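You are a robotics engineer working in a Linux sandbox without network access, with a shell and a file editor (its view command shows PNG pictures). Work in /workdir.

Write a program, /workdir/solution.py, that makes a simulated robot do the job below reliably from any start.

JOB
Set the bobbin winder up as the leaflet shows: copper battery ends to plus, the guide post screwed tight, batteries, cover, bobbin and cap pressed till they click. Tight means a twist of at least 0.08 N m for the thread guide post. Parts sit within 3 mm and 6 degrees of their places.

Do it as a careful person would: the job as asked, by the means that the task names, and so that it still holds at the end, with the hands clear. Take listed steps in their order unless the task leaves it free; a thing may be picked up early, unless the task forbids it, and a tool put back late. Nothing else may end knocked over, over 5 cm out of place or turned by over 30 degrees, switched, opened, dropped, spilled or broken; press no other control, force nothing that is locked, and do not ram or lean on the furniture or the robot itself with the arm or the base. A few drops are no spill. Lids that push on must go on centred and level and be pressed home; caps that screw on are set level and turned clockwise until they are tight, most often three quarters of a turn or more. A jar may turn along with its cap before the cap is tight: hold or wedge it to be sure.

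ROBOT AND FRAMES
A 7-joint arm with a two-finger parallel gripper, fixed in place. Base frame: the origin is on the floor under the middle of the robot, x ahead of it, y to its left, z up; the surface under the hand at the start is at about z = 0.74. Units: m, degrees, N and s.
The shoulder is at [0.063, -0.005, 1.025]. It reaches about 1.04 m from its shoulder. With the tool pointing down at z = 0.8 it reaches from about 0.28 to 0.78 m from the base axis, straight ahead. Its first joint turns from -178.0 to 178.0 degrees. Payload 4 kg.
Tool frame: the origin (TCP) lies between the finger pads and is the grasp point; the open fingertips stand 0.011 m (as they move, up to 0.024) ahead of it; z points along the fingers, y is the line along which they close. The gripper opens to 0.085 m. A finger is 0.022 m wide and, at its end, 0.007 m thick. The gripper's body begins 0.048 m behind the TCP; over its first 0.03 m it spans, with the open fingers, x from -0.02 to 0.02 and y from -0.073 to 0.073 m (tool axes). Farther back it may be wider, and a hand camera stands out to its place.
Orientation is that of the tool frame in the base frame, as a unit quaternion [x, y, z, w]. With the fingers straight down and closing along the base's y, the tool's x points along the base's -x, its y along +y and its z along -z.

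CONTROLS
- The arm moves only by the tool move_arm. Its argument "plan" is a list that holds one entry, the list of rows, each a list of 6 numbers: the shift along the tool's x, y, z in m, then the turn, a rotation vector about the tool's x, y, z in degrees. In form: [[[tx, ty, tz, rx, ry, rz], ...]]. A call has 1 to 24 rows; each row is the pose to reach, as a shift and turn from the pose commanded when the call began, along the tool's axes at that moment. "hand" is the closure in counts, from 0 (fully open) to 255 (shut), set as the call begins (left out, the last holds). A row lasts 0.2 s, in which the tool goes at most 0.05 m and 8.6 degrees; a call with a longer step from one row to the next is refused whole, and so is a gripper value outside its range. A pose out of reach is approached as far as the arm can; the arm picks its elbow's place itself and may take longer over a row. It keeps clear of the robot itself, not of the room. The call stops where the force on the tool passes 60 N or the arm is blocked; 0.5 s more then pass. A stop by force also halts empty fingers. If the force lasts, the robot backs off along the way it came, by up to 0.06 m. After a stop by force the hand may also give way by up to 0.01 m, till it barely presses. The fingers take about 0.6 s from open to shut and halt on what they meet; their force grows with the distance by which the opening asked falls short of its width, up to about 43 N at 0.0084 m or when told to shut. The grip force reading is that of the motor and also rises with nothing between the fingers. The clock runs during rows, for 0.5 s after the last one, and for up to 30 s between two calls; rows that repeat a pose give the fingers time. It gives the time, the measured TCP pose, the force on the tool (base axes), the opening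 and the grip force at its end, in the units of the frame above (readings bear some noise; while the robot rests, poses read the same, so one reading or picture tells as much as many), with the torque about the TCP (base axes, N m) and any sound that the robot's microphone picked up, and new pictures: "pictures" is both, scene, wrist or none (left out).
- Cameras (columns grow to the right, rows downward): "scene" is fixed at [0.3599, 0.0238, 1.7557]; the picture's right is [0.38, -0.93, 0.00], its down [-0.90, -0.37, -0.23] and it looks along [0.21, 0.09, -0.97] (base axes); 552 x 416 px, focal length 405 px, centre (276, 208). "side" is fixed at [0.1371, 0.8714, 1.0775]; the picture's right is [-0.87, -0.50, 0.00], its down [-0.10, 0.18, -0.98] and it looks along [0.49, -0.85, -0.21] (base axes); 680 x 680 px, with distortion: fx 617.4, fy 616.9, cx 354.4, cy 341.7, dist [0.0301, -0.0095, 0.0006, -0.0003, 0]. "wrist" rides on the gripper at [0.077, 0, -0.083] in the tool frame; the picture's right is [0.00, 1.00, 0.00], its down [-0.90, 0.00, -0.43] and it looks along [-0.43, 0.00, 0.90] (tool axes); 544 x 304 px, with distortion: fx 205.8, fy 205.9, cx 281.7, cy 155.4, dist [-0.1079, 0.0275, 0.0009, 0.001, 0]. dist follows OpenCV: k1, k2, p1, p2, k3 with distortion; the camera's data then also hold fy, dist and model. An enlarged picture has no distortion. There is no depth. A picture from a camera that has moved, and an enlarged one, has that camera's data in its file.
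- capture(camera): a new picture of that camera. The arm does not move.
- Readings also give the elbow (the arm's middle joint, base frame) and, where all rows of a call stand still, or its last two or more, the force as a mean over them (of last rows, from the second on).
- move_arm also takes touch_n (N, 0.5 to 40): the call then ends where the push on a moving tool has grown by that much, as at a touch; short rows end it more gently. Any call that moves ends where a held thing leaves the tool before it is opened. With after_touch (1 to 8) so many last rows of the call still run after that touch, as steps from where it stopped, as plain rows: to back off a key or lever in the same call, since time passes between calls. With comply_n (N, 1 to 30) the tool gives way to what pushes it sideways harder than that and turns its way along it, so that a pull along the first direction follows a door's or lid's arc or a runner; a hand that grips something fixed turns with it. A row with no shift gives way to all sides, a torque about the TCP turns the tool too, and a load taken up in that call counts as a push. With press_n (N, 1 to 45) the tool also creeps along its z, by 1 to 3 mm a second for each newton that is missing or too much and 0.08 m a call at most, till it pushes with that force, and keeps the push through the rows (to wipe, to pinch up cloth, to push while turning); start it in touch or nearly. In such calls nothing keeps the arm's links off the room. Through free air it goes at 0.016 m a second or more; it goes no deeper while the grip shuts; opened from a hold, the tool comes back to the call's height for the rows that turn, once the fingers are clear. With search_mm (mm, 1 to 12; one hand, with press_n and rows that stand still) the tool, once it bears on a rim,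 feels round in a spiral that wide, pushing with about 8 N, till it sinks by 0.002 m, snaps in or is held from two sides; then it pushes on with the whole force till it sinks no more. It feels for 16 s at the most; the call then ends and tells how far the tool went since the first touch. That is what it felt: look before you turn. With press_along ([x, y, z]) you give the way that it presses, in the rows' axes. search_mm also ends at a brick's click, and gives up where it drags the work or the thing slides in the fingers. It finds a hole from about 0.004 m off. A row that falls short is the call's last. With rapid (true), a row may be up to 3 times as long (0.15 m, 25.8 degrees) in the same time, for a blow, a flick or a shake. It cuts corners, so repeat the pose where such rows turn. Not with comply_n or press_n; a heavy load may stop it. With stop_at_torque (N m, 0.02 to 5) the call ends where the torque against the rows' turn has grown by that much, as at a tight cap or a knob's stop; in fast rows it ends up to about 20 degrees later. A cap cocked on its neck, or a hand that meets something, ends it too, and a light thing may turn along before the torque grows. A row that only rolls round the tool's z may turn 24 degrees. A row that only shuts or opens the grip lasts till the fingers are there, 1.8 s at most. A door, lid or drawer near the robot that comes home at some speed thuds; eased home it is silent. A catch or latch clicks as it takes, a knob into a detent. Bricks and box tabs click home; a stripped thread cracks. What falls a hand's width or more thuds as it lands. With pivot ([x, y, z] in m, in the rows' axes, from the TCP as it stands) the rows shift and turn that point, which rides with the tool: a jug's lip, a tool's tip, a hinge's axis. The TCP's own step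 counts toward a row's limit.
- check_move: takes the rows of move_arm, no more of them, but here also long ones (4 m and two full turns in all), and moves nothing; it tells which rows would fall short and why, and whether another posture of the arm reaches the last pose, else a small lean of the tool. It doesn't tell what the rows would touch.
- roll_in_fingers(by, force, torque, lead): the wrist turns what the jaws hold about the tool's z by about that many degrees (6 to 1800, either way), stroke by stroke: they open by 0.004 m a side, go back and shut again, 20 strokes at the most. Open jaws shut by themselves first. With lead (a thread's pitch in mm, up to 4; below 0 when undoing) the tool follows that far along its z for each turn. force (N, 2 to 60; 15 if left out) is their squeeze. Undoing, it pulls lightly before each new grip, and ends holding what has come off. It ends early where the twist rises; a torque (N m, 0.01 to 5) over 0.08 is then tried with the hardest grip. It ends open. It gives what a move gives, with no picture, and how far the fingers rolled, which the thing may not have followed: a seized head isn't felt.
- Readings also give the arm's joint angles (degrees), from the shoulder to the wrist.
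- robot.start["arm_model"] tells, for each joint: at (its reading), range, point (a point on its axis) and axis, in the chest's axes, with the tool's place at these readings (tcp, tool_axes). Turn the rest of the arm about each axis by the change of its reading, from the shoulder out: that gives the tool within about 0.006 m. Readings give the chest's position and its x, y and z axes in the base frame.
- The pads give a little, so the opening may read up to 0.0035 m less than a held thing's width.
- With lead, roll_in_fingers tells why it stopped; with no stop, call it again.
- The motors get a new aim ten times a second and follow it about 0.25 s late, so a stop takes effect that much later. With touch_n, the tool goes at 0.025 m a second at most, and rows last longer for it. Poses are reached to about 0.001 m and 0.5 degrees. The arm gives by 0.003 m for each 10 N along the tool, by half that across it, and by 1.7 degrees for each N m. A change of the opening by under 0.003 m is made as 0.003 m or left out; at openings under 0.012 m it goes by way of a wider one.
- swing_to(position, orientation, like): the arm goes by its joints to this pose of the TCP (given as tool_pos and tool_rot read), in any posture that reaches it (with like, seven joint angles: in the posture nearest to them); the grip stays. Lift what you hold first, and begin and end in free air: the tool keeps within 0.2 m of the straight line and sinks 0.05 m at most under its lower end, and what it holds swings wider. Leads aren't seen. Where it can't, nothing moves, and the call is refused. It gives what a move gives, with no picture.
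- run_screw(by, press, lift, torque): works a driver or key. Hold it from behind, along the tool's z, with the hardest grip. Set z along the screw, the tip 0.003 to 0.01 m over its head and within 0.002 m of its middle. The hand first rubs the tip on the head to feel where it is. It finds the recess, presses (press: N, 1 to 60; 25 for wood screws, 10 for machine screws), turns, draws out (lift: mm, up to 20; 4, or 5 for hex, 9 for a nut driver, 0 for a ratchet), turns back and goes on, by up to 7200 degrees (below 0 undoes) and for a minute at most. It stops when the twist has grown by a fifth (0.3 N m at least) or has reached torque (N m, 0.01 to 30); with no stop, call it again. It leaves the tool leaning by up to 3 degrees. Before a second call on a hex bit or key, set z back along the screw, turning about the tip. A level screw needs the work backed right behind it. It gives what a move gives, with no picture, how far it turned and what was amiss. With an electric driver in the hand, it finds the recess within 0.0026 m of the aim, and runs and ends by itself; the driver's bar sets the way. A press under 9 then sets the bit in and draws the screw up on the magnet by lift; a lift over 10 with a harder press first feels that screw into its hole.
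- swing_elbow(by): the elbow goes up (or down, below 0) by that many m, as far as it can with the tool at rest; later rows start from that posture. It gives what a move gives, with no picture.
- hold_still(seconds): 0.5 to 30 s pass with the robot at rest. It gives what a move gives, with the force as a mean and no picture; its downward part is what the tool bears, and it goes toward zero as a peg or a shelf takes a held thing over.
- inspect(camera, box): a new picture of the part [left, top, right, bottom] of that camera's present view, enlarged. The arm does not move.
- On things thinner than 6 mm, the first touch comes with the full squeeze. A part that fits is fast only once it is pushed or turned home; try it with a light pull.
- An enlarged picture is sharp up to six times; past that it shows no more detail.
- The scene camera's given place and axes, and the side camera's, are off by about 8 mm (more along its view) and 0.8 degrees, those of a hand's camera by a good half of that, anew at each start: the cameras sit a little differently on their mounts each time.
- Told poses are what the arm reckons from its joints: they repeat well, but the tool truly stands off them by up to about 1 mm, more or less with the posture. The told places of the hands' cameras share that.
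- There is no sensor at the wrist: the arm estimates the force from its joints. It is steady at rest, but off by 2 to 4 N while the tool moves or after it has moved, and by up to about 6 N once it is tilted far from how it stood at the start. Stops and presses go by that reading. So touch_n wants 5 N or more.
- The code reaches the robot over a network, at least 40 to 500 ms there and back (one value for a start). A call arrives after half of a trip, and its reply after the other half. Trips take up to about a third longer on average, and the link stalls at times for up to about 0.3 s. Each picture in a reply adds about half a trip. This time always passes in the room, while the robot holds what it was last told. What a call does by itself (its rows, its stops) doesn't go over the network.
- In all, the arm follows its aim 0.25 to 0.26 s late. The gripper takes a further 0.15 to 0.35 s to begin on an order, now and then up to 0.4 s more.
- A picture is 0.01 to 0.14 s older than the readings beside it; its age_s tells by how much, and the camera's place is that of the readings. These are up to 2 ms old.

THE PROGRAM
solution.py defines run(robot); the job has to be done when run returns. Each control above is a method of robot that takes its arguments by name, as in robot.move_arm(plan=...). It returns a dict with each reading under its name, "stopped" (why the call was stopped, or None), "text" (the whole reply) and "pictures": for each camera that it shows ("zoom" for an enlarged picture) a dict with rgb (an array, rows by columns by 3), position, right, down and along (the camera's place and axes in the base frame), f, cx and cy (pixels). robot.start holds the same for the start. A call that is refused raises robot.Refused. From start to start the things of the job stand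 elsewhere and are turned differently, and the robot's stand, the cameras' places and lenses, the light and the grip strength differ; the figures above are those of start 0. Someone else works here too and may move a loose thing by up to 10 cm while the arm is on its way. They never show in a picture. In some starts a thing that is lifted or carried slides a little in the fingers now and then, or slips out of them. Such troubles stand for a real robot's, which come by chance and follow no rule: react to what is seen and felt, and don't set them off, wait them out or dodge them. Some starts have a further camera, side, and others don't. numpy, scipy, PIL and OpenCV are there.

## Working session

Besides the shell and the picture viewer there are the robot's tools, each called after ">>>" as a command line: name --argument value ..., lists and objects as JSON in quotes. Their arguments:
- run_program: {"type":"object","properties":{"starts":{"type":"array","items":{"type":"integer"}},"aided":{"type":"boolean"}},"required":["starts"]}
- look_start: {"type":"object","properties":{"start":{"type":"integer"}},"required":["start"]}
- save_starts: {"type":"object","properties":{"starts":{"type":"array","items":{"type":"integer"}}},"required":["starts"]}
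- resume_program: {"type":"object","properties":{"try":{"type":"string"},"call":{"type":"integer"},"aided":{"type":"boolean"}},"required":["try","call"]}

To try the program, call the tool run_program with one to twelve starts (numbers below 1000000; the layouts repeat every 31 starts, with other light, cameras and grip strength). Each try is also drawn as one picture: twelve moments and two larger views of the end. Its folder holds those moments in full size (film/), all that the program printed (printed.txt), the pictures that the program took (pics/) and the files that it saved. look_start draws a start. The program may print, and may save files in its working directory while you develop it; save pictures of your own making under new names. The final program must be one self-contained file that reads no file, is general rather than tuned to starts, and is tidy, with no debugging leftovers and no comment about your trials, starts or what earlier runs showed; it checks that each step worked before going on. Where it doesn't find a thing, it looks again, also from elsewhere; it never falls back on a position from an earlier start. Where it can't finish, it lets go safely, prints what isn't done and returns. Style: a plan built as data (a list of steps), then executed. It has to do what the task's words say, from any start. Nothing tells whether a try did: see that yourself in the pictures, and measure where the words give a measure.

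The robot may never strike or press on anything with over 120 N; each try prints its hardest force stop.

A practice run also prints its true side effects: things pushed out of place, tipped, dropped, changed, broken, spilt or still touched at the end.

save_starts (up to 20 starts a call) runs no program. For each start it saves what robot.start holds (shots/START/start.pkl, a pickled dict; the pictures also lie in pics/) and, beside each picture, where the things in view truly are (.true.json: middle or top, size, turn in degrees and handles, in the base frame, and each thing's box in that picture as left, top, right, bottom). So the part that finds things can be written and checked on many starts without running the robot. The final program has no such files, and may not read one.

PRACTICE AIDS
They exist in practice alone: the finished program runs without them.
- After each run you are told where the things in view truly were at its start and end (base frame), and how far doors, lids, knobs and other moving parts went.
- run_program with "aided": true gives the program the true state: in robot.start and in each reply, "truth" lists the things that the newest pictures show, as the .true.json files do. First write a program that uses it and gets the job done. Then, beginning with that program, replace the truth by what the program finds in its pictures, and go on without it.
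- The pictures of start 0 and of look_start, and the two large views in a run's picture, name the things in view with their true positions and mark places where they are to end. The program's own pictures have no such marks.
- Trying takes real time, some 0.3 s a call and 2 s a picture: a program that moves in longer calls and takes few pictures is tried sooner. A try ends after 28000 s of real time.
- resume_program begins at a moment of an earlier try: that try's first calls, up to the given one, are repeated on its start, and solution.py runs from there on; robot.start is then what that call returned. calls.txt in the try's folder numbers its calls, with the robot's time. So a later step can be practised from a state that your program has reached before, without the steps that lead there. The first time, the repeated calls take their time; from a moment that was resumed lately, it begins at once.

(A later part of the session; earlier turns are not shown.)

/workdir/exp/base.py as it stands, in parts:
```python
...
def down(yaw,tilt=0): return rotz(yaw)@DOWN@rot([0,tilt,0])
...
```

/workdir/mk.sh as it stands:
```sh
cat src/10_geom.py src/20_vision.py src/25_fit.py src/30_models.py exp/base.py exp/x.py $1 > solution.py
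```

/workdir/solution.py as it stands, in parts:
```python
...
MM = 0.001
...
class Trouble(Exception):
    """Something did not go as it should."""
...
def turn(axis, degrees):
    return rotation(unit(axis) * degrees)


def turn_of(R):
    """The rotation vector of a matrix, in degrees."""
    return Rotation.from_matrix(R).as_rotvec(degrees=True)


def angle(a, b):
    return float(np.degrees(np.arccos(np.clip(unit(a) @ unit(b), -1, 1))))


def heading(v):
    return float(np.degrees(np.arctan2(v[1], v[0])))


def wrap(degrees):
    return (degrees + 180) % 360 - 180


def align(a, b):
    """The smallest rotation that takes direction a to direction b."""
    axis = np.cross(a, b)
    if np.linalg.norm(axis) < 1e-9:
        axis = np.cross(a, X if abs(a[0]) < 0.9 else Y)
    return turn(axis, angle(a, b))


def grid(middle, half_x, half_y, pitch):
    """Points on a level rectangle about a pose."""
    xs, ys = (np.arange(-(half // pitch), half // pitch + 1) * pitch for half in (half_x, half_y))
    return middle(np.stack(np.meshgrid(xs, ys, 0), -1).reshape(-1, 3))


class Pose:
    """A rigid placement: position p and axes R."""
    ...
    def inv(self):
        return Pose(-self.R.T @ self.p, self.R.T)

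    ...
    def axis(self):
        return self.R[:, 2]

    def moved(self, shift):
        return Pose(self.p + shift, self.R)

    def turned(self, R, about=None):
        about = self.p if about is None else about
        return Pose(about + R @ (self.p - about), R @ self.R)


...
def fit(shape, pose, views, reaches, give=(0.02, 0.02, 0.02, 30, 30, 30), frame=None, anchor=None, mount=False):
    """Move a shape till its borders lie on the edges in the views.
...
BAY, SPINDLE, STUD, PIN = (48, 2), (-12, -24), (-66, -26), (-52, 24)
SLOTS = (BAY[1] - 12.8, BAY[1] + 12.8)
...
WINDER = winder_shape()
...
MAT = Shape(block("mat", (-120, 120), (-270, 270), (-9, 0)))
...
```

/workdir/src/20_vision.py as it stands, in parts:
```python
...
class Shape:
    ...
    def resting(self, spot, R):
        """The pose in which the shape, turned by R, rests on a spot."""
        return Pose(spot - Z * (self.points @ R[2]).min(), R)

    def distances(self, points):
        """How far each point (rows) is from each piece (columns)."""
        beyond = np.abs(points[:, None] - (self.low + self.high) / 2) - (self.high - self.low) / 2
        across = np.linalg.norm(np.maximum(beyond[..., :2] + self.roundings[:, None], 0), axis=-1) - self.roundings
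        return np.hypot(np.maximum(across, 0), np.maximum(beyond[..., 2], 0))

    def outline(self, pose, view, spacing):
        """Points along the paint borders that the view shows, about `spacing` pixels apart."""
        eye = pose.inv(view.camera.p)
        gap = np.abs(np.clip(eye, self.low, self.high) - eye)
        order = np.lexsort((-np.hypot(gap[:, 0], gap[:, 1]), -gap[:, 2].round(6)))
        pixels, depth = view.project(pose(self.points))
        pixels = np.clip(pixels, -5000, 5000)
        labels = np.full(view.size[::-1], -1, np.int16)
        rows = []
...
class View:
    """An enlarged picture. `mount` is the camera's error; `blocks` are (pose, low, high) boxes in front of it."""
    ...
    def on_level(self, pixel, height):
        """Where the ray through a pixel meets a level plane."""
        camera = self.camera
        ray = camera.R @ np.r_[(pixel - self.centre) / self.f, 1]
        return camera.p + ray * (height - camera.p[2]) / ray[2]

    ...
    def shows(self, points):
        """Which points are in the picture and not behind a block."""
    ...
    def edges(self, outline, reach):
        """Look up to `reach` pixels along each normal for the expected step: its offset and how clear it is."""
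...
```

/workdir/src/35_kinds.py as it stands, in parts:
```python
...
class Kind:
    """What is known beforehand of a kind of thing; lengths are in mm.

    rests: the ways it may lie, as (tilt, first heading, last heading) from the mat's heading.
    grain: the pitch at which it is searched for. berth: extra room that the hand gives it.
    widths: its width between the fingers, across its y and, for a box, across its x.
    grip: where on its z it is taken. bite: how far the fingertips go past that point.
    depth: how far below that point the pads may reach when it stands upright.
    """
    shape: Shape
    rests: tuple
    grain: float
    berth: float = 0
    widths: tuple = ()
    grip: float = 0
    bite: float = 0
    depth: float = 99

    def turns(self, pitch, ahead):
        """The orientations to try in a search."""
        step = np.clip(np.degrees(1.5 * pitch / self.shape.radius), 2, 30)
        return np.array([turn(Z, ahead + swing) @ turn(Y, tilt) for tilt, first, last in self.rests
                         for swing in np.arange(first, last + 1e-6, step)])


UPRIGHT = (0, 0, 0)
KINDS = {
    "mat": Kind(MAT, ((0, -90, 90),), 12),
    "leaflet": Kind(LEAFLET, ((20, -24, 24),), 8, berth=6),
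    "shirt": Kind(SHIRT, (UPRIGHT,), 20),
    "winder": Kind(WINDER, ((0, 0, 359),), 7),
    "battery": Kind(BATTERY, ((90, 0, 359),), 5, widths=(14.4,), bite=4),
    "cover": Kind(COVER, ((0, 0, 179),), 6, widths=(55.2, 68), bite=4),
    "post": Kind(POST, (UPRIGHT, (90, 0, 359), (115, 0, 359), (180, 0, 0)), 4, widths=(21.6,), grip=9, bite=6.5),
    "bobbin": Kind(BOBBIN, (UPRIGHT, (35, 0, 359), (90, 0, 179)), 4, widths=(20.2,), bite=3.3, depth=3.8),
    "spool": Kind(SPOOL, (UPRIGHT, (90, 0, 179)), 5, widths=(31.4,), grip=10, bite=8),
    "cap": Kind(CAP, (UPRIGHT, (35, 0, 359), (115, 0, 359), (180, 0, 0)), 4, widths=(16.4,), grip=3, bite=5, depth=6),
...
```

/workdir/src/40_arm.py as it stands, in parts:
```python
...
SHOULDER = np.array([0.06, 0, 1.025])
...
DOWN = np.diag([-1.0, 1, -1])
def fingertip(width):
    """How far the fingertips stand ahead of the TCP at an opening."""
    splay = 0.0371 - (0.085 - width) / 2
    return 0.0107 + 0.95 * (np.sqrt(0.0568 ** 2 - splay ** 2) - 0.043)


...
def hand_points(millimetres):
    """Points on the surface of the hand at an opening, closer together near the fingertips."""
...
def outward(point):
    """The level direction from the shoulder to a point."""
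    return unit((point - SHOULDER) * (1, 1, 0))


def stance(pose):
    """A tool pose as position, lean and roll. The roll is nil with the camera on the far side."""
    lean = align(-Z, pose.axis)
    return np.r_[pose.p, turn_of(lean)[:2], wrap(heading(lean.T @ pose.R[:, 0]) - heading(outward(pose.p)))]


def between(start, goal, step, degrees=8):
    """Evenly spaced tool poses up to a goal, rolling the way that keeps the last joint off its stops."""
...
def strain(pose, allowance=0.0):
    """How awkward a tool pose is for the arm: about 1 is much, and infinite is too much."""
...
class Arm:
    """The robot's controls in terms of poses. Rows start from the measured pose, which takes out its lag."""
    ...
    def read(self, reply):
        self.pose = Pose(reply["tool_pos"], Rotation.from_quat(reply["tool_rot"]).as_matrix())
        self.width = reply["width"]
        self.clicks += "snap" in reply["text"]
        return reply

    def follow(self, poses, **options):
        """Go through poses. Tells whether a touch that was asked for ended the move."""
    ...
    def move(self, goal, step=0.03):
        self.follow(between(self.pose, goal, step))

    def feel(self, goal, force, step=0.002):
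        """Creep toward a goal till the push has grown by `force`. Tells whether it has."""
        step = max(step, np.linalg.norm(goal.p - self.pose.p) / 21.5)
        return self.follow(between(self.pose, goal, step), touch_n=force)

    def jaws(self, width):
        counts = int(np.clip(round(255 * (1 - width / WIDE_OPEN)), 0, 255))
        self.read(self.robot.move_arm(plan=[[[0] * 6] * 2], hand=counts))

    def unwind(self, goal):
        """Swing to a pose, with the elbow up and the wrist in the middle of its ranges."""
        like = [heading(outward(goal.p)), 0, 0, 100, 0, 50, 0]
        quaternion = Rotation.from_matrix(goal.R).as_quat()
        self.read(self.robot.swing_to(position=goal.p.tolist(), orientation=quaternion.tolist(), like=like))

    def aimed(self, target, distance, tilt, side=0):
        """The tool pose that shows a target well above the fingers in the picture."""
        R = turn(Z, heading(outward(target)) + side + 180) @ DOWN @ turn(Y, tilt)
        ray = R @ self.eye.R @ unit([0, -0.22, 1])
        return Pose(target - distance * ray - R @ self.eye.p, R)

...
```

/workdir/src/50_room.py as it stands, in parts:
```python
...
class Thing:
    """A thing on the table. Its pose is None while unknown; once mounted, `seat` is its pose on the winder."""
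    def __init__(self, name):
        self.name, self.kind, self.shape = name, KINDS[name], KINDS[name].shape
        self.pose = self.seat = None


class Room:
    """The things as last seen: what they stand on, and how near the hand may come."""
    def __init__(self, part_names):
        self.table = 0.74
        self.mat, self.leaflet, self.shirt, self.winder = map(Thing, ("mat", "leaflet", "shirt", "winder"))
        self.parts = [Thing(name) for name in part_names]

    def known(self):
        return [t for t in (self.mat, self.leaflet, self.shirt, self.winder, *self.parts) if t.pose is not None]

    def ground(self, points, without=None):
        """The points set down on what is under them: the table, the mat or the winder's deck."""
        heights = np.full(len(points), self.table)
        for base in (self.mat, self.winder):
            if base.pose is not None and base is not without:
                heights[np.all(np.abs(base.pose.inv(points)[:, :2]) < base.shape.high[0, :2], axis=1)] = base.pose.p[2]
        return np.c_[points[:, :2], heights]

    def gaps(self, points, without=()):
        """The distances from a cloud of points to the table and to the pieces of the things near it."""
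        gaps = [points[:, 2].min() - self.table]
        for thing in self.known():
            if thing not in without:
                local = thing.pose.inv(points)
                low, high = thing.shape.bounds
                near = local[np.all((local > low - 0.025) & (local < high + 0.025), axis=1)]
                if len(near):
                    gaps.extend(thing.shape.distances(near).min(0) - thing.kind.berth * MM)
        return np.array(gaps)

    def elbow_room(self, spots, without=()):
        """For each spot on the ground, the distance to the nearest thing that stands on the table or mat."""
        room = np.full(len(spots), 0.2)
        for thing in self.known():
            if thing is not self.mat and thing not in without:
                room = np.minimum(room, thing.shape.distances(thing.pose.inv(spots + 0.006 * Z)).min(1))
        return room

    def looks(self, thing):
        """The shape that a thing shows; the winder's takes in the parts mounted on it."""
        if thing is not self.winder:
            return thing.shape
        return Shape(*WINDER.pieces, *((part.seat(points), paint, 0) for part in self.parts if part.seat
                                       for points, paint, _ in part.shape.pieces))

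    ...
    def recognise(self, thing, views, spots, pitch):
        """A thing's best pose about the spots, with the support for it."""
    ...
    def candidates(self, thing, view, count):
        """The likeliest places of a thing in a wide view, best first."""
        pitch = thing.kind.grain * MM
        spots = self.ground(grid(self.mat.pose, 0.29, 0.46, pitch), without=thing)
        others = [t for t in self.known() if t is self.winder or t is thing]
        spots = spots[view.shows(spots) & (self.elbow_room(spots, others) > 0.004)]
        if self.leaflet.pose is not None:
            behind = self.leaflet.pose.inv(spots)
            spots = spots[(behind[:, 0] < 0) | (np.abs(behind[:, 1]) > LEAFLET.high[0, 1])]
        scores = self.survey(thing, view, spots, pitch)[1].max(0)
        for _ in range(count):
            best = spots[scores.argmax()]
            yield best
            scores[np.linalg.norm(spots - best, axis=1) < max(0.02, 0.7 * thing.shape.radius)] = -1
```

View /workdir/v/a.png

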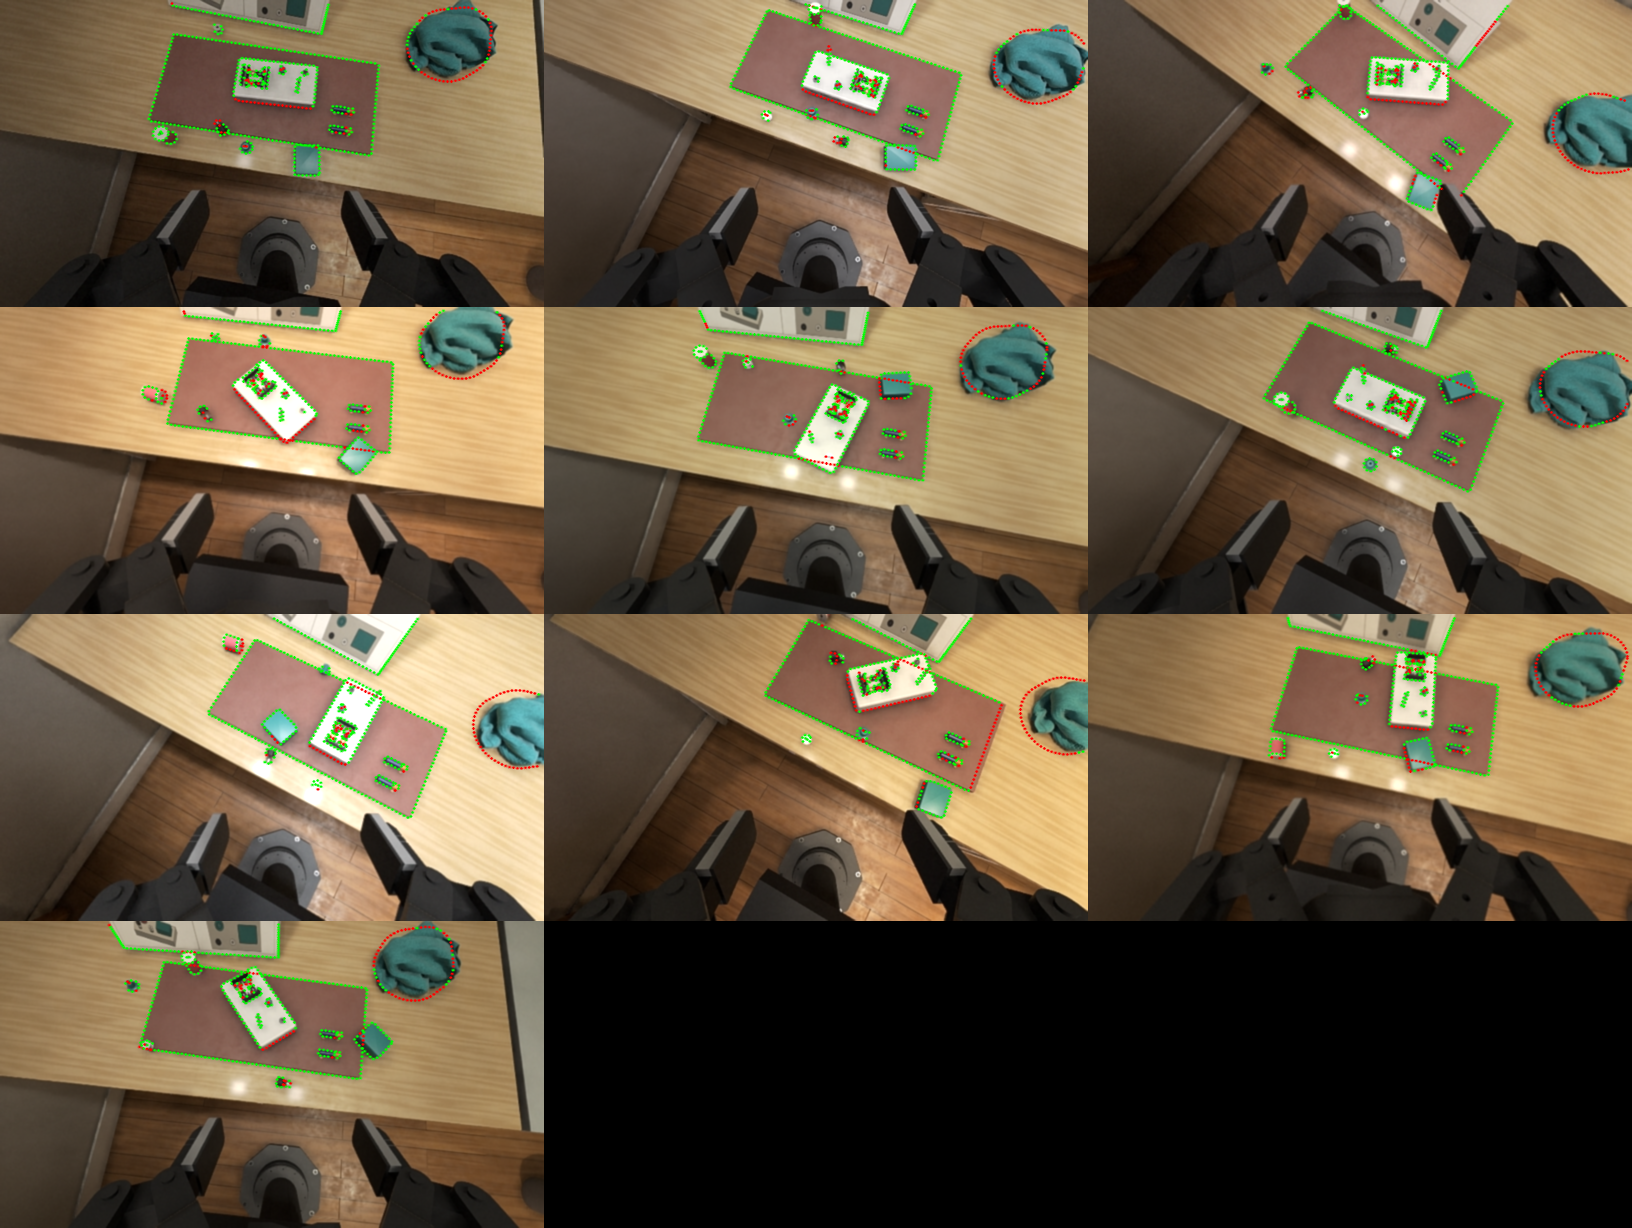

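```bash
cd /workdir && python3 - <<'E'
s=open('src/20_vision.py').read()
a=s.index('    def distances'); b=s.index('    def outline')
s=s[:a]+'''    def distances(self, points):
        """How far each point (rows) is from each piece (columns); below zero inside."""
        def outside(a, b):
            return np.hypot(np.maximum(a, 0), np.maximum(b, 0)) + np.minimum(np.maximum(a, b), 0)

        x, y, z = np.moveaxis(np.abs(points[:, None] - (self.low + self.high) / 2) - (self.high - self.low) / 2, -1, 0)
        return outside(outside(x + self.roundings, y + self.roundings) - self.roundings, z)

'''+s[b:]
open('src/20_vision.py','w').write(s)

s=open('src/35_kinds.py').read()
s=s.replace('''    depth: float = 99

''','''    depth: float = 99
    slack: float = 8

''').replace('''    depth: how far below that point the pads may reach when it stands upright.
''','''    depth: how far below that point the pads may reach when it stands upright.
    slack: by how much the fingers open to let it go.
''')
s=s.replace('''                         for swing in np.arange(first, last + 1e-6, step)])
''','''                         for swing in np.arange(first, last + 1e-6, step)])

    def spins(self, lying):
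        """The turns about its own z that leave it as it was."""
        return [Pose(R=turn(Z, a)) for a in range(0, 360, 180 if len(self.widths) > 1 else 15)]

    def grasp(self, width, slant):
        """The tool's pose in the thing's axes, slanted from its z, with the fingers closing across its y."""
        R = DOWN @ turn(Y, slant)
        corner = self.bite * np.cos(np.radians(slant)) + 11 * abs(np.sin(np.radians(slant)))
        rise = max(0, corner - self.depth) if abs(slant) < 70 else 0
        tool = Pose((self.grip + rise) * MM * Z + R[:, 2] * (self.bite * MM - fingertip(width * MM)), R)
        return tool if width == self.widths[0] else Pose(R=turn(Z, 90)) @ tool
''').replace("def spins(self, lying)","def spins(self)")
s=s.replace("5, widths=(14.4,), bite=4)","5, berth=-2.5, widths=(14.4,), bite=4, slack=4)")
open('src/35_kinds.py','w').write(s)

s=open('src/50_room.py').read()
s=s.replace('''    def known(self):
        return''','''    def known(self):
        """The things whose poses are known; mounted parts go where the winder goes."""
        for part in self.parts:
            if part.seat:
                part.pose = self.winder.pose and self.winder.pose @ part.seat
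        return''')
s=s.replace('''to the table and to the pieces of the things near it''','''to the table and to each thing near it''')
s=s.replace('''gaps.extend(thing.shape.distances(near).min(0) - thing.kind.berth * MM)''','''gaps.append(thing.shape.distances(near).min() - thing.kind.berth * MM)''')
s=s.replace('''        others = [t for t in self.known() if t is self.winder or t is thing]
        spots = spots[view.shows(spots) & (self.elbow_room(spots, others) > 0.004)]
''','''        spots = spots[view.shows(spots) & (self.elbow_room(spots) > 0.004)]
''')
s=s.replace('''        scores = self.survey(thing, view, spots, pitch)[1].max(0)
''','''        off_mat = MAT.distances(self.mat.pose.inv(spots))[:, 0]
        scores = self.survey(thing, view, spots, pitch)[1].max(0) * np.interp(off_mat, (0.09, 0.2), (1, 0.6))
''')
s+='''
    def free_spots(self, part):
        """Three roomy places on the mat, within easy reach, to set a part down."""
        spots = grid(self.mat.pose, 0.095, 0.245, 0.019)
        room = self.elbow_room(spots, (part,))
        for place in self.vacated:
            room = np.minimum(room, np.linalg.norm((spots - place)[:, :2], axis=1) - 0.02)
        reach = np.linalg.norm((spots - SHOULDER)[:, :2], axis=1)
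        merit = np.where(room > part.shape.radius + 0.005, np.minimum(room, 0.08) - 0.2 * np.abs(reach - 0.55), -1)
        for _ in range(3):
            if merit.max() > -1:
                best = spots[merit.argmax()]
                yield best
                merit[np.linalg.norm(spots - best, axis=1) < 0.07] = -1
'''
s=s.replace('''        self.parts = [Thing(name) for name in part_names]
''','''        self.parts = [Thing(name) for name in part_names]
        self.vacated = []  # where the batteries lay: their chocks stay there
''')
open('src/50_room.py','w').write(s)

s=open('src/40_arm.py').read()
s=s.replace('''    def unwind(''','''    def twist(self, degrees, torque):
        """One clockwise stroke on a screw head, ending open. Tells whether the twist rose to `torque`."""
        reply = self.read(self.robot.roll_in_fingers(by=degrees, force=25, torque=torque, lead=1.3))
        return "twist" in (reply["stopped"] or "")

    def unwind(''')
open('src/40_arm.py','w').write(s)
E
cat > src/60_pilot.py <<'E'


# ---------------------------------------------------------------- getting about and finding things

SURE, LIKELY = 0.6, 0.42  # support at which a search ends at once, and at which a thing counts as seen


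class Hold:
    """A part between the fingers: its pose in the tool's axes, and how the camera saw it when it was taken."""

    def __init__(self, part, pose, width):
        self.part, self.pose, self.width = part, pose, width
        self.seen = None

    @property
    def openings(self):
        return self.width, self.width + self.part.kind.slack * MM


class Pilot:
    """Moves the hand about clear of everything, and keeps the room's things measured."""

    def __init__(self, robot, part_names):
        self.arm, self.room = Arm(robot), Room(part_names)
        self.scene = View(robot.start["pictures"]["scene"])
        self.hold = None

    def awkwardness(self, tool, openings, without=(), least=1 * MM):
        """The arm's strain at a pose, plus a price for coming near things; infinite if it cannot be."""
        cost = strain(tool)
        if cost < np.inf:
            gaps = self.room.gaps(tool(np.vstack([hand_points(round(w / MM)) for w in openings])), without)
            cost += 0.4 * np.sum(np.maximum(0, 1 - (gaps - least) / 0.008) ** 2) if gaps.min() > least else np.inf
        return cost

    def travel(self, goal):
        """Go to a pose by the lowest and straightest route on which the hand and its load stay clear."""
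        start, cloud, without = self.arm.pose, hand_points(round(self.arm.width / MM)), ()
        if np.linalg.norm(goal.p - start.p) < 2 * MM and np.linalg.norm(turn_of(goal.R @ start.R.T)) < 1:
            return
        if self.hold:
            cloud, without = np.vstack([cloud, self.hold.pose(self.hold.part.shape.points)]), (self.hold.part,)

        def gap(pose):
            return self.room.gaps(pose(cloud), without).min()

        wanted = min(0.015, gap(start) - MM, gap(goal) - MM)
        for back, level in itertools.product((0, 0.06, 0.13), (0, 0.11, 0.14, 0.17, 0.21, 0.27)):
            vias = [pose.moved(Z * max(0, self.room.table + level - pose.p[2]) - back * outward(pose.p))
                    for pose in (start, goal)]
            route = [pose for a, b in zip([start, *vias], [*vias, goal]) for pose in between(a, b, 0.03)]
            if all(strain(pose, allowance=1) < np.inf and gap(pose) > wanted for pose in route):
                self.arm.follow(route[1:] if level == back == 0 else route)
                return
        raise Trouble("no clear route was found")

    def look(self, point, size, over_winder=False):
        """An enlarged view that knows what stands in its way."""
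        view = self.arm.look(point, size)
        if self.hold and over_winder:
            view.blocks.append((self.arm.pose @ self.hold.pose, *self.hold.part.shape.bounds))
        return view

    def close_views(self, target, size, distance=0.21):
        """Two views of a point from side by side."""
        pairs = []
        for tilt, side in itertools.product((18, 32, 46), (0, 35, -35, 70, -70)):
            middle = self.arm.aimed(target, distance, tilt, side)
            pairs.append([middle.moved(middle.R[:, 1] * shift) for shift in (-0.045, 0.045)])
        pair = min(pairs, key=lambda poses: sum(self.awkwardness(p, [self.arm.width], least=0.015) for p in poses))
        views = []
        for pose in sorted(pair, key=lambda p: np.linalg.norm(p.p - self.arm.pose.p)):
            self.travel(pose)
            views.append(self.look(target, size, over_winder=True))
        return views

    def vantages(self):
        """High poses that show all of the mat, its two ends, and what is in front of it."""
        mat = self.room.mat.pose
        for x, y, distance, tilt in ((0.03, 0, 0.47, 35), (0, 0.2, 0.36, 28), (0, -0.2, 0.36, 28), (-0.08, 0, 0.4, 15)):
            target = mat([x, y, 0])
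            side = np.clip(wrap(heading(mat.R[:, 0]) - heading(outward(target))), -40, 40)
            pose = self.arm.aimed(target, distance, tilt, side)
            if self.awkwardness(pose, [self.arm.width], least=0.02) < np.inf:
                yield pose

    def find_mat(self):
        """Look first where the scene camera looks, then to either side of that."""
        arm, room = self.arm, self.room
        hint = self.scene.on_level(self.scene.centre, room.table)
        arm.move(arm.pose.moved(Z * max(0, room.table + 0.36 - arm.pose.p[2])))
        for swing in (0, 35, -35, 70, -70):
            target = SHOULDER * (1, 1, 0) + 0.56 * turn(Z, swing) @ outward(hint) + room.table * Z
            arm.unwind(arm.aimed(target, 0.47, 35))
            score, pose = room.recognise(room.mat, [arm.look()], grid(Pose(target), 0.25, 0.25, 0.012), 0.012)
            if score > LIKELY:
                room.mat.pose = pose if pose.R[:, 0] @ outward(pose.p) > 0 else pose.turned(turn(Z, 180))
                return
        raise Trouble("the mat was not found")

    def map_surroundings(self):
        """Measure the mat, the leaflet behind it and the shirt beside it."""
        room = self.room
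        for vantage in self.vantages():
            self.travel(vantage)
            wide = self.arm.look()
            mat = room.mat.pose = fit(MAT, Pose((*room.mat.pose.p[:2], room.table + 0.009), room.mat.pose.R), [wide],
                                      (20, 12, 6, 3), give=(0.05, 0.05, 1e-4, 0.01, 0.01, 10))
            spots = room.ground(grid(mat, 0.4, 0.6, 0.02))
            scores = room.survey(room.shirt, wide, spots, 0.02)[1][0]
            room.shirt.pose = Pose(spots[scores.argmax()]) if scores.max() > 0.4 else room.shirt.pose
            behind = grid(mat.moved(0.2 * mat.R[:, 0]), 0.1, 0.25, 0.008)
            score, pose = room.recognise(room.leaflet, [wide], behind, 0.008)
            if score > SURE:
                room.leaflet.pose = pose
                return

    def calibrate(self):
        """Find how the hand camera sits on its mount, and the table's height, from views round the winder."""
        arm, winder, views = self.arm, self.room.winder, []
        for tilt, side in ((45, 0), (28, 65), (13, 0), (28, -65)):
            poses = [arm.aimed(winder.pose.p, 0.26, tilt + more, side * share) for more in (0, 12) for share in (1, 0.6)]
            self.travel(next(filter(lambda p: self.awkwardness(p, [arm.width], least=0.02) < np.inf, poses), arm.pose))
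            views.append(arm.look(winder.pose.p, 0.2))
            winder.pose = fit(WINDER, winder.pose, views, (8, 5, 3, 2, 1, 0.6), give=(0.02, 0.02, 0.02, 2, 2, 10),
                              mount=len(views) > 1)
            arm.mount = views[0].mount
        if support(WINDER, winder.pose, views) < LIKELY:
            raise Trouble("the views of the winder do not agree")
        foot = winder.pose.p[2] + WINDER.bounds[0][2]
        self.room.table = min(foot, foot - 0.009, key=lambda level: abs(level - self.room.table))

    def seek(self, thing, not_at=()):
        """Search the table for a thing, from one vantage after another."""
        thing.pose, pitch = None, thing.kind.grain * MM / 3
        for vantage in self.vantages():
            self.travel(vantage)
            best = (LIKELY, None)
            for spot in self.room.candidates(thing, self.arm.look(), 7):
                if all(np.linalg.norm((spot - place)[:2]) > 0.015 for place in not_at) and best[0] < SURE:
                    view = self.arm.look(spot, 2.2 * thing.shape.radius + 0.02)
                    found = self.room.recognise(thing, [view], grid(Pose(spot), 9 * pitch, 9 * pitch, pitch), pitch)
                    best = max(best, found, key=lambda pair: pair[0])
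            if best[1]:
                thing.pose = best[1]
                return
        raise Trouble(f"the {thing.name} was not found")

    def locate(self, thing):
        """Measure a thing from close by; search for it if it is not where it was last seen."""
        pitch, not_at = thing.kind.grain * MM / 3, []
        for _ in range(4):
            if thing.pose is None:
                self.seek(thing, not_at[1:])
            place = thing.pose.p
            views = self.close_views(place, 2 * thing.shape.radius + 0.035)
            score, pose = self.room.recognise(thing, views, grid(Pose(place), 0.02, 0.02, pitch), pitch)
            if score > LIKELY:
                flat = thing is not self.room.winder and angle(pose.axis, Z) < 4
                thing.pose = pose.turned(align(pose.axis, Z)) if flat else pose
                return
            thing.pose = None
            not_at.append(place)
        raise Trouble(f"the {thing.name} was not found")

    def confirm(self, thing, point, size):
        """Check in one view that a thing is still in its place, and touch its pose up. Tells whether it is."""
        shape, view = self.room.looks(thing), self.look(point, size, over_winder=True)
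        pose = fit(shape, thing.pose, [view], (4, 2.5, 1.5, 0.8, 0.5), give=(0.01, 0.01, 1e-4, 0.02, 0.02, 5))
        if support(shape, pose, [view]) < 0.35:
            return False
        thing.pose = pose
        return True

    def survey(self):
        """Find everything before anything is touched. A part that is missed is sought again at its step."""
        self.find_mat()
        self.map_surroundings()
        self.seek(self.room.winder)
        self.calibrate()
        self.map_surroundings()
        for part in sorted(self.room.parts, key=lambda part: -part.shape.radius):
            try:
                self.seek(part)
            except Trouble:
                continue
E
cat > src/70_job.py <<'E'


# ---------------------------------------------------------------- handling the parts

@dataclass(frozen=True)
class Step:
    """One step of the leaflet; lengths are in mm.

    seat: the part's middle on the winder. clear: how far over its seat it is free of the winder.
    meets: how far over its seat it comes to rest when it has entered rightly. finish: click, screw or rest.
    """
    words: str
    part: str
    seat: tuple
    clear: float
    meets: float
    finish: str


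PLAN = [
    Step("press the first battery in, copper end to plus", "battery", (BAY[0], SLOTS[0], 10.9), 13, 5, "click"),
    Step("press the second battery in, copper end to plus", "battery", (BAY[0], SLOTS[1], 10.9), 13, 5, "click"),
    Step("press the cover on", "cover", (*BAY, 12), 19, 5, "click"),
    Step("screw the guide post tight", "post", (*STUD, 19), 9, 4, "screw"),
    Step("press the bobbin on its spindle", "bobbin", (*SPINDLE, 13.3), 13, 1.5, "click"),
    Step("put the spool on its pin", "spool", (*PIN, 21), 55, 0, "rest"),
    Step("press the cap on", "cap", (*PIN, 50), 13, 2.3, "click"),
]
TIGHT = 0.12  # N m: half as much again as the job asks
HOVER = 0.05  # m over a grasp


class Job(Pilot):
    """Carries out steps: takes a part, turns it the right way up if need be, mounts it and checks it."""

    def easiest(self, options, openings, part):
        """Of (price, tool pose, anything) options, the least awkward one, as (cost, tool pose, anything)."""
        best = (np.inf, None, None)
        for floor, price, tool, extra in sorted(((o[0] + strain(o[1]), *o) for o in options), key=lambda o: o[0]):
            if floor >= best[0]:
                break
            cost = price + self.awkwardness(tool, openings, (part,))
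            if cost < best[0] and strain(tool.moved(0.08 * Z), allowance=1) < np.inf:
                best = (cost, tool, extra)
        return best

    def placing(self, hold, targets):
        """The easiest way to bring a held part to one of the targets: (cost, tool pose, the part's pose)."""
        poses = [target @ spin for target in targets for spin in hold.part.kind.spins()]
        return self.easiest([(0, pose @ hold.pose.inv, pose) for pose in poses], hold.openings, hold.part)

    def grasping(self, part, targets, slants):
        """The easiest grasp with which a part can also be brought to one of the targets: (tool pose, hold)."""
        kind, best = part.kind, (np.inf, None)
        upward = part.pose.R.T @ Z
        level = part.pose if len(kind.widths) > 1 else part.pose @ Pose(R=turn(Z, heading(upward)))
        for width, slant in itertools.product(kind.widths, slants):
            options = []
            for spin in kind.spins():
                pose = level @ spin
                tool = pose @ kind.grasp(width, slant)
                up = Z - tool.R[:, 1] * tool.R[2, 1]
                options += [(0.12 * lift, tool.moved(lift * MM * up), pose) for lift in (0, 2, 4, 6) if tool.axis[2] < 0]
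            cost, tool, pose = self.easiest(options, (width * MM, (width + 13) * MM), part)
            if cost < best[0]:
                hold = Hold(part, tool.inv @ pose, width * MM)
                cost += self.placing(hold, targets)[0] + 0.5 * (width != kind.widths[0])
                best = min(best, (cost, (tool, hold)), key=lambda pair: pair[0])
        return best[1]

    def spots(self, part, upright):
        """Poses on free places of the mat: upright, or lying with the top end more or less toward the robot."""
        return [part.shape.resting(spot, R) for spot in self.room.free_spots(part) for R in
                ([np.eye(3)] if upright else
                 [turn(Z, heading(-outward(spot)) + swing) @ turn(Y, 90) for swing in (-50, 0, 50)])]

    def pick(self, tool, hold):
        """Take a part, and note how it sits in the fingers."""
        arm, part = self.arm, hold.part
        arm.jaws(hold.width + 0.013)
        self.travel(tool.moved(HOVER * Z))
        part.pose = tool @ hold.pose
        if not self.confirm(part, part.pose.p, 2 * part.shape.radius + 0.02):
            raise Trouble(f"the {part.name} is no longer where it was")
        tool = part.pose @ hold.pose.inv
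        arm.move(tool.moved(0.02 * Z))
        if arm.feel(tool, 8, step=0.003):
            raise Trouble(f"the fingers met something on the way to the {part.name}")
        arm.jaws(0)
        if abs(arm.width - hold.width) > 0.003:
            arm.jaws(hold.width + 0.013)
            raise Trouble(f"the {part.name} was not gripped as planned")
        taken = arm.pose.inv @ part.pose
        across = taken.R[:, np.abs(taken.R[1]).argmax()]
        hold.pose = Pose(taken.p * (1, 0, 1), align(across * np.sign(across[1]), Y) @ taken.R)
        hold.seen = self.see_held(hold, hold.pose, (2, 1.2, 0.7, 0.4))[1]
        self.hold = hold
        if part.name == "battery":
            self.room.vacated.append(part.pose.p)
        arm.move(tool.moved(HOVER * Z), step=0.015)

    def see_held(self, hold, guess, reaches):
        """The support for the held part, and its pose in the tool's axes as the camera sees it."""
        tool, shape = self.arm.pose, hold.part.shape
        view = self.arm.look(tool(guess.p), 2 * shape.radius + 0.012)
        pose = fit(shape, tool @ guess, [view], reaches, give=(0.004, 3e-4, 0.004, 0.3, 8, 0.3), frame=tool.R)
        return support(shape, pose, [view]), tool.inv @ pose

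    def check_hold(self):
        """Follow a part that has slid in the fingers."""
        hold = self.hold
        if self.arm.width < hold.width - 0.004:
            raise Trouble(f"the {hold.part.name} has slipped out of the fingers")
        score, seen = max((self.see_held(hold, hold.seen, reaches) for reaches in
                           ((1.2, 0.7, 0.4), (6, 4, 2, 1.2, 0.7, 0.4))), key=lambda pair: pair[0])
        slid = np.linalg.norm(seen.p - hold.seen.p) > 0.6 * MM or np.linalg.norm(turn_of(seen.R @ hold.seen.R.T)) > 2
        if slid and score > 0.3:
            hold.pose, hold.seen = seen @ hold.seen.inv @ hold.pose, seen

    def let_go(self, rise):
        """Open the fingers a little and lift them off."""
        self.arm.jaws(self.hold.openings[1])
        self.hold.part.pose, self.hold = self.arm.pose @ self.hold.pose, None
        self.arm.move(self.arm.pose.moved(rise * Z), step=0.012)

    def set_down(self, targets):
        """Set the held part down on one of the targets."""
        _, tool, target = self.placing(self.hold, targets)
        if tool is None:
            raise Trouble(f"there is no room to set the {self.hold.part.name} down")
        self.travel(tool.moved(0.035 * Z))
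        self.check_hold()
        tool = target @ self.hold.pose.inv
        self.arm.move(tool.moved(0.01 * Z))
        self.arm.feel(tool.moved(-0.008 * Z), 6, step=0.0012)
        self.let_go(HOVER)

    def seat_of(self, step):
        """A step's seat in the winder's axes; a battery's copper end goes to the plus mark."""
        return Pose(np.array(step.seat) * MM, turn(Y, 90) if step.part == "battery" else None)

    def fetch(self, step, part):
        """Get the part into the fingers in a way that suits its seat, by way of the mat if need be."""
        natural = 90 if step.part == "battery" else 0
        for _ in range(4):
            self.locate(part)
            seats = [self.room.winder.pose @ self.seat_of(step)]
            ready = angle(part.pose.axis, Z) < 5 and self.room.elbow_room(part.pose.p[None], (part,))[0] > 0.03
            most = 10 if step.finish == "screw" else 30 if natural else 20
            slants = [sign * (natural + lean) for lean in range(-most, most + 1, 5) for sign in {1, -1 if natural else 1}]
            grasp = self.grasping(part, seats, slants)
            if grasp:
                self.pick(*grasp)
                return
            for upright, slants in ((not natural, range(-125, 126, 5)), (False, range(-140, 141, 10))):
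                targets = self.spots(part, upright)
                grasp = self.grasping(part, targets, slants)
                if grasp:
                    self.pick(*grasp)
                    self.set_down(targets)
                    break
            else:
                raise Trouble(f"the {part.name} cannot be reached")
        raise Trouble(f"the {part.name} could not be turned the right way")

    def line_up(self, step):
        """Bring the held part over its seat and measure both there. Gives the tool's pose with the part home."""
        winder = self.room.winder
        for _ in range(3):
            _, tool, target = self.placing(self.hold, [winder.pose @ self.seat_of(step)])
            if tool is None:
                raise Trouble(f"the {step.part} cannot be brought to its seat as it is held")
            seat = winder.pose.inv @ target
            self.travel(tool.moved((step.clear + 25) * MM * Z))
            self.check_hold()
            if self.confirm(winder, (target.p + winder.pose.p) / 2, 0.13):
                return winder.pose @ seat @ self.hold.pose.inv
            self.locate(winder)
        raise Trouble("the winder was not found under the hand")

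    def enter(self, step, home):
        """Lower the part till it rests, trying round about if it lands on a rim."""
        arm = self.arm
        ring = [turn(Z, a) @ X * r * MM for r in (1.3, 2.6) for a in (0, 180, 60, 240, 120, 300)]
        arm.move(home.moved((step.clear + 12) * MM * Z))
        for shift in [np.zeros(3), *ring]:
            aim = home.moved(shift)
            arm.move(aim.moved((step.clear + 3) * MM * Z))
            arm.feel(aim.moved(-0.004 * Z), 6, step=0.0015)
            if arm.pose.p[2] - home.p[2] < (step.meets + 2.5) * MM:
                return
            arm.move(Pose((*arm.pose.p[:2], home.p[2] + (step.clear + 6) * MM), arm.pose.R))
        raise Trouble(f"the {step.part} would not enter its seat")

    def press(self, forces):
        """Press straight down, harder each time, till something clicks. Tells whether it has."""
        clicks = self.arm.clicks
        for force in forces:
            self.arm.feel(self.arm.pose.moved(-(12 + 0.35 * force) * MM * Z), force, step=MM)
            if self.arm.clicks > clicks:
                return True
        return False

    def screw(self, part):
        """Turn the post clockwise in strokes as long as there is room for, till it is tight."""
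        arm, begin = self.arm, self.arm.pose
        longest = 140 if angle(begin.axis, -Z) < 2.5 else 30
        stroke = 30
        while stroke < longest and self.awkwardness(begin @ Pose(R=turn(Z, stroke + 10)), [0.033], (part,)) < np.inf:
            stroke += 10
        for _ in range(1700 // stroke):
            if arm.twist(stroke, TIGHT):
                return True
            arm.move(Pose((*begin.p[:2], arm.pose.p[2]), begin.R))
        return False

    def height_over_seat(self, part):
        """How far a mounted part stands over its seat, seen from two sides; None if it is not there."""
        winder = self.room.winder
        views = self.close_views(winder.pose(part.seat.p), 0.11)
        winder.pose = fit(self.room.looks(winder), winder.pose, views, (5, 3, 1.5, 0.8, 0.5), (0.01, 0.01, 0.002, 1, 1, 5))
        pose = fit(part.shape, winder.pose @ part.seat, views, (4, 2.5, 1.5, 0.8, 0.5), (0.001, 0.001, 0.005, 1, 1, 1))
        return (winder.pose.inv(pose.p) - part.seat.p)[2] if support(part.shape, pose, views) > 0.3 else None

    def finish_again(self, step, part, height):
        """Go back to a part that is in its seat but not home: turn it further, or press on its top."""
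        kind, screwed = part.kind, step.finish == "screw"
        slant = 90 if step.part == "battery" else 0
        width = kind.widths[0] * MM if screwed else 0.008
        pose = self.room.winder.pose @ part.seat
        top = (part.shape.points @ pose.R[2]).max() + fingertip(width)
        options = []
        for spin, lean in itertools.product(kind.spins(), (0, 10, -10, 20, -20)):
            tool = pose @ spin @ kind.grasp(kind.widths[0], slant + lean)
            options.append((0, (tool if screwed else Pose(pose.p + top * Z, tool.R)).moved(max(0, height) * Z), None))
        tool = self.easiest(options, (width, width + 0.011 * screwed), part)[1]
        if tool is None:
            raise Trouble(f"the {part.name} cannot be reached on its seat")
        self.arm.jaws(width + 0.011 * screwed)
        self.travel(tool.moved(0.035 * Z))
        self.arm.move(tool.moved(0.015 * Z))
        self.arm.feel(tool, 6)
        done = self.screw(part) if screwed else self.press((25, 40))
        self.arm.move(self.arm.pose.moved(HOVER * Z), step=0.012)
        return done

    def mount(self, step, part):
        """One attempt at a step, up to the check that it has worked."""
        if not part.seat:
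            self.fetch(step, part)
            clicks = self.arm.clicks
            self.enter(step, self.line_up(step))
            part.seat = self.seat_of(step)
            if step.finish == "screw":
                self.hold = None
                part.fast = self.screw(part)
                self.arm.move(self.arm.pose.moved(HOVER * Z), step=0.012)
            else:
                part.fast = step.finish == "rest" or self.arm.clicks > clicks or self.press((14, 24, 34))
                self.let_go(HOVER)
        for _ in range(3):
            height = self.height_over_seat(part)
            if height is None:
                part.seat = part.pose = None
                raise Trouble(f"the {part.name} is not on its seat")
            if part.fast and height < 1.5 * MM:
                return
            part.fast = self.finish_again(step, part, height) or part.fast
        raise Trouble(f"the {part.name} would not go home")

    def recover(self):
        """Get the hand up and empty, setting down what it still holds."""
        arm = self.arm
        if self.hold and arm.width < self.hold.width - 0.004:
            self.hold.part.pose, self.hold = None, None
        arm.move(arm.pose.moved(Z * max(0.01, self.room.table + 0.13 - arm.pose.p[2])), step=0.012)
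        if self.hold:
            self.set_down(self.spots(self.hold.part, True) + self.spots(self.hold.part, False))

    def carry_out(self, step, part):
        """Do a step, starting afresh after each trouble."""
        for tries_left in range(5, -1, -1):
            try:
                self.mount(step, part)
                return
            except Trouble as trouble:
                print(f"{step.words}: {trouble}")
                self.recover()
                if not tries_left:
                    raise


def run(robot):
    job = Job(robot, [step.part for step in PLAN])
    done = 0
    try:
        job.survey()
        for step, part in zip(PLAN, job.room.parts):
            job.carry_out(step, part)
            done += 1
        job.travel(next(job.vantages()))
    except (Trouble, robot.Refused) as trouble:
        print(f"Stopped: {trouble}.")
    print("Not done: " + "; ".join(step.words for step in PLAN[done:]) if done < len(PLAN) else "All steps are done.")
E
sed -i 's/        self.pose = self.seat = None/        self.pose = self.seat = None\n        self.fast = False/' src/50_room.py
cat > exp/dev.py <<'E'


# ======== dev wrapper
import time as _time, traceback as _tb
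np.set_printoptions(precision=1, suppress=True, linewidth=200)
_S = dict(clock=0, truth={}, ims=[], depth=0, calls=0)
_NAMES = {'battery': 'battery', 'cover': 'battery cover', 'post': 'thread guide post', 'bobbin': 'empty bobbin', 'spool': 'winding spool', 'cap': 'spool cap', 'winder': 'bobbin winder'}
def _p(*a): print(f"[{_S['clock']:5.0f} #{_S['calls']}]" + ' ' * _S['depth'], *a, flush=True)
def _P(pose): return 'None' if pose is None else f"{pose.p * 1000} tilt {angle(pose.axis, Z):.1f} az {heading(pose.axis if angle(pose.axis, Z) > 20 else pose.R[:, 0]):.1f}"
def _T(tool): s = stance(tool); return f"{s[:3] * 1000} tilt {angle(tool.axis, -Z):.0f} roll {s[5]:.0f}"
def _true(name, p):
    c = [t for t in _S['truth'].get(_NAMES.get(name), [])]
    if not c or p is None: return ''
    t = min(c, key=lambda t: np.linalg.norm(t['centre'] - p))
    return f"err {(p - t['centre']) * 1000} true tilt {t.get('tilt')}"
class _Robot:
    def __init__(s, r): s.r = r; s.start = r.start; s.Refused = r.Refused
    def __getattr__(s, n):
        def f(**k):
            r = getattr(s.r, n)(**k); _S['calls'] += 1
            _S['clock'] = r.get('clock', _S['clock'])
            g = {}
            for t in r.get('truth', []): g.setdefault(t['name'], []).append(t)
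            _S['truth'].update(g)
            if 'joint angles' in r: _S['q'] = r['joint angles']
            ex = [l[:110] for l in r['text'].split('\n') if l.startswith(('heard', 'stopped', 'fingers', 'strokes')) or 'out of reach' in l] if n != 'inspect' else []
            ex = [l for l in ex if 'as much as was asked' not in l]
            if ex: _p('  !', n, ex, 'w', r.get('width'), 'q', _S.get('q'))
            return r
        return f
def _draw(view, shape, pose, tag):
    im = np.clip(view.rgb[..., ::-1] * 1.1, 0, 255).astype(np.uint8).copy()
    o = shape.outline(pose, view, 7)
    if len(o):
        d, c = view.edges(o, 3)
        for p, dd, cc in zip(o.pixel, d, c): cv2.circle(im, tuple((p * 16).astype(int)), 20, (0, 255, 0) if cc > 0.5 and abs(dd) < 2 else (0, 0, 255), -1, cv2.LINE_AA, 4)
    im = cv2.resize(im[:, 72:472], (300, 228), interpolation=cv2.INTER_AREA)
    cv2.putText(im, f"#{_S['calls']} {tag}", (2, 12), 0, 0.42, (0, 255, 255), 1); _S['ims'].append(im)
_support = support
def support(shape, pose, views):
    s = _support(shape, pose, views); _S['last'] = (s, shape, pose, views); return s
def _wrap(cls, name, say, nest=False):
    f = getattr(cls, name)
    def g(self, *a, **k):
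        t = _time.process_time(); pre = say(self, a, None, True)
        _S['depth'] += nest
        try: r = f(self, *a, **k)
        finally: _S['depth'] -= nest
        m = say(self, a, r, pre)
        if m: _p(name, m, f"({_time.process_time() - t:.1f}s)" if _time.process_time() - t > 1 else '')
        return r
    setattr(cls, name, g)
def _after(fn): return lambda s, a, r, pre: None if pre is True else fn(s, a, r)
def _rec(s, a, r):
    if r[1] is not None: _draw(a[1][-1], s.looks(a[0]), r[1], f"{a[0].name} {len(a[1])}v {r[0]:.2f}")
    return f"{a[0].name} {len(a[1])}v {r[0]:.2f} {_P(r[1])} {_true(a[0].name, r[1] and r[1].p)}"
_wrap(Room, 'recognise', _after(_rec))
def _last(tag):
    sc, shape, pose, views = _S['last']; _draw(views[-1], shape, pose, f"{tag} {sc:.2f}"); return f"{sc:.2f}"
_wrap(Pilot, 'calibrate', _after(lambda s, a, r: f"{_last('calib')} mount {s.arm.mount.p * 1000} {turn_of(s.arm.mount.R).round(2).tolist()} table {s.room.table * 1000:.1f} W {_P(s.room.winder.pose)} {_true('winder', s.room.winder.pose.p)}"))
_wrap(Pilot, 'confirm', lambda s, a, r, pre: a[0].pose if pre is True else f"{a[0].name} {r} {_last('confirm')} shift {(_S['last'][2].p - pre.p) * 1000} turn {turn_of(_S['last'][2].R @ pre.R.T)}")
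_wrap(Job, 'grasping', _after(lambda s, a, r: f"{a[0].name} to {len(a[1])} targets: " + (f"{_T(r[0])} slant {angle(r[1].pose.axis, -Z):.0f} w {r[1].width * 1000:.0f}" if r else 'none')))
_wrap(Job, 'see_held', _after(lambda s, a, r: f"{_last('held')} d {(r[1].p - a[1].p) * 1000} turn {turn_of(r[1].R @ a[1].R.T)} w {s.arm.width * 1000:.1f}"))
_wrap(Job, 'line_up', _after(lambda s, a, r: (_S.update(home=r), f"{_T(r)} q {_S.get('q')}")[1]))
_wrap(Job, 'set_down', _after(lambda s, a, r: f"{_T(s.arm.pose)}"))
def _feel(s, a, r, pre):
    if pre is True: return None
    h = _S.get('home')
    near = h is not None and np.linalg.norm((s.pose.p - h.p)[:2]) < 0.006
    return f"{a[1]}N touch {r} " + (f"from home {(s.pose.p - h.p) * 1000}" if near else f"from goal {(s.pose.p - a[0].p) * 1000}")
_wrap(Arm, 'feel', _feel)
_wrap(Arm, 'twist', _after(lambda s, a, r: f"{a[0]} {r} {_T(s.pose)}" if r or a[0] > 50 else None))
_wrap(Job, 'height_over_seat', _after(lambda s, a, r: f"{a[0].name} {_last('seat')} {r if r is None else round(r * 1000, 2)} off {(s.room.winder.pose.inv(_S['last'][2].p) - a[0].seat.p) * 1000} {_true(a[0].name, _S['last'][2].p)}"))
_wrap(Job, 'finish_again', _after(lambda s, a, r: f"{r}"))
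_run = run
def run(robot):
    try: _run(_Robot(robot))
    except Exception: _tb.print_exc()
    finally:
        ims = _S['ims']
        for k in range(0, len(ims), 30):
            part = ims[k:k + 30]; part += [part[0] * 0] * (-len(part) % 6)
            cv2.imwrite(f'sheet{k // 30}.jpg', np.vstack([np.hstack(part[i:i + 6]) for i in range(0, len(part), 6)]))
        _p('cpu', round(_time.process_time()))
E
python3 - <<'E'
# dev output goes to a file, so that the tool's reply stays short
s=open('/workdir/exp/dev.py').read()
s=s.replace('''def _p(*a): print(f"[{_S['clock']:5.0f} #{_S['calls']}]" + ' ' * _S['depth'], *a, flush=True)''','''_print = print
def _p(*a):
    with open('dev.txt', 'a') as f: _print(f"[{_S['clock']:4.0f} #{_S['calls']}]", *a, file=f)
def print(*a): _p('>>>', *a); _print(*a)''')
open('/workdir/exp/dev.py','w').write(s)
E
echo 'cat src/*.py exp/dev.py > solution.py; python3 -m pyflakes solution.py 2>/dev/null; python3 -c "import solution"' > dev.sh; sh dev.sh; wc -l solution.py
```

```text
1299 solution.py
```

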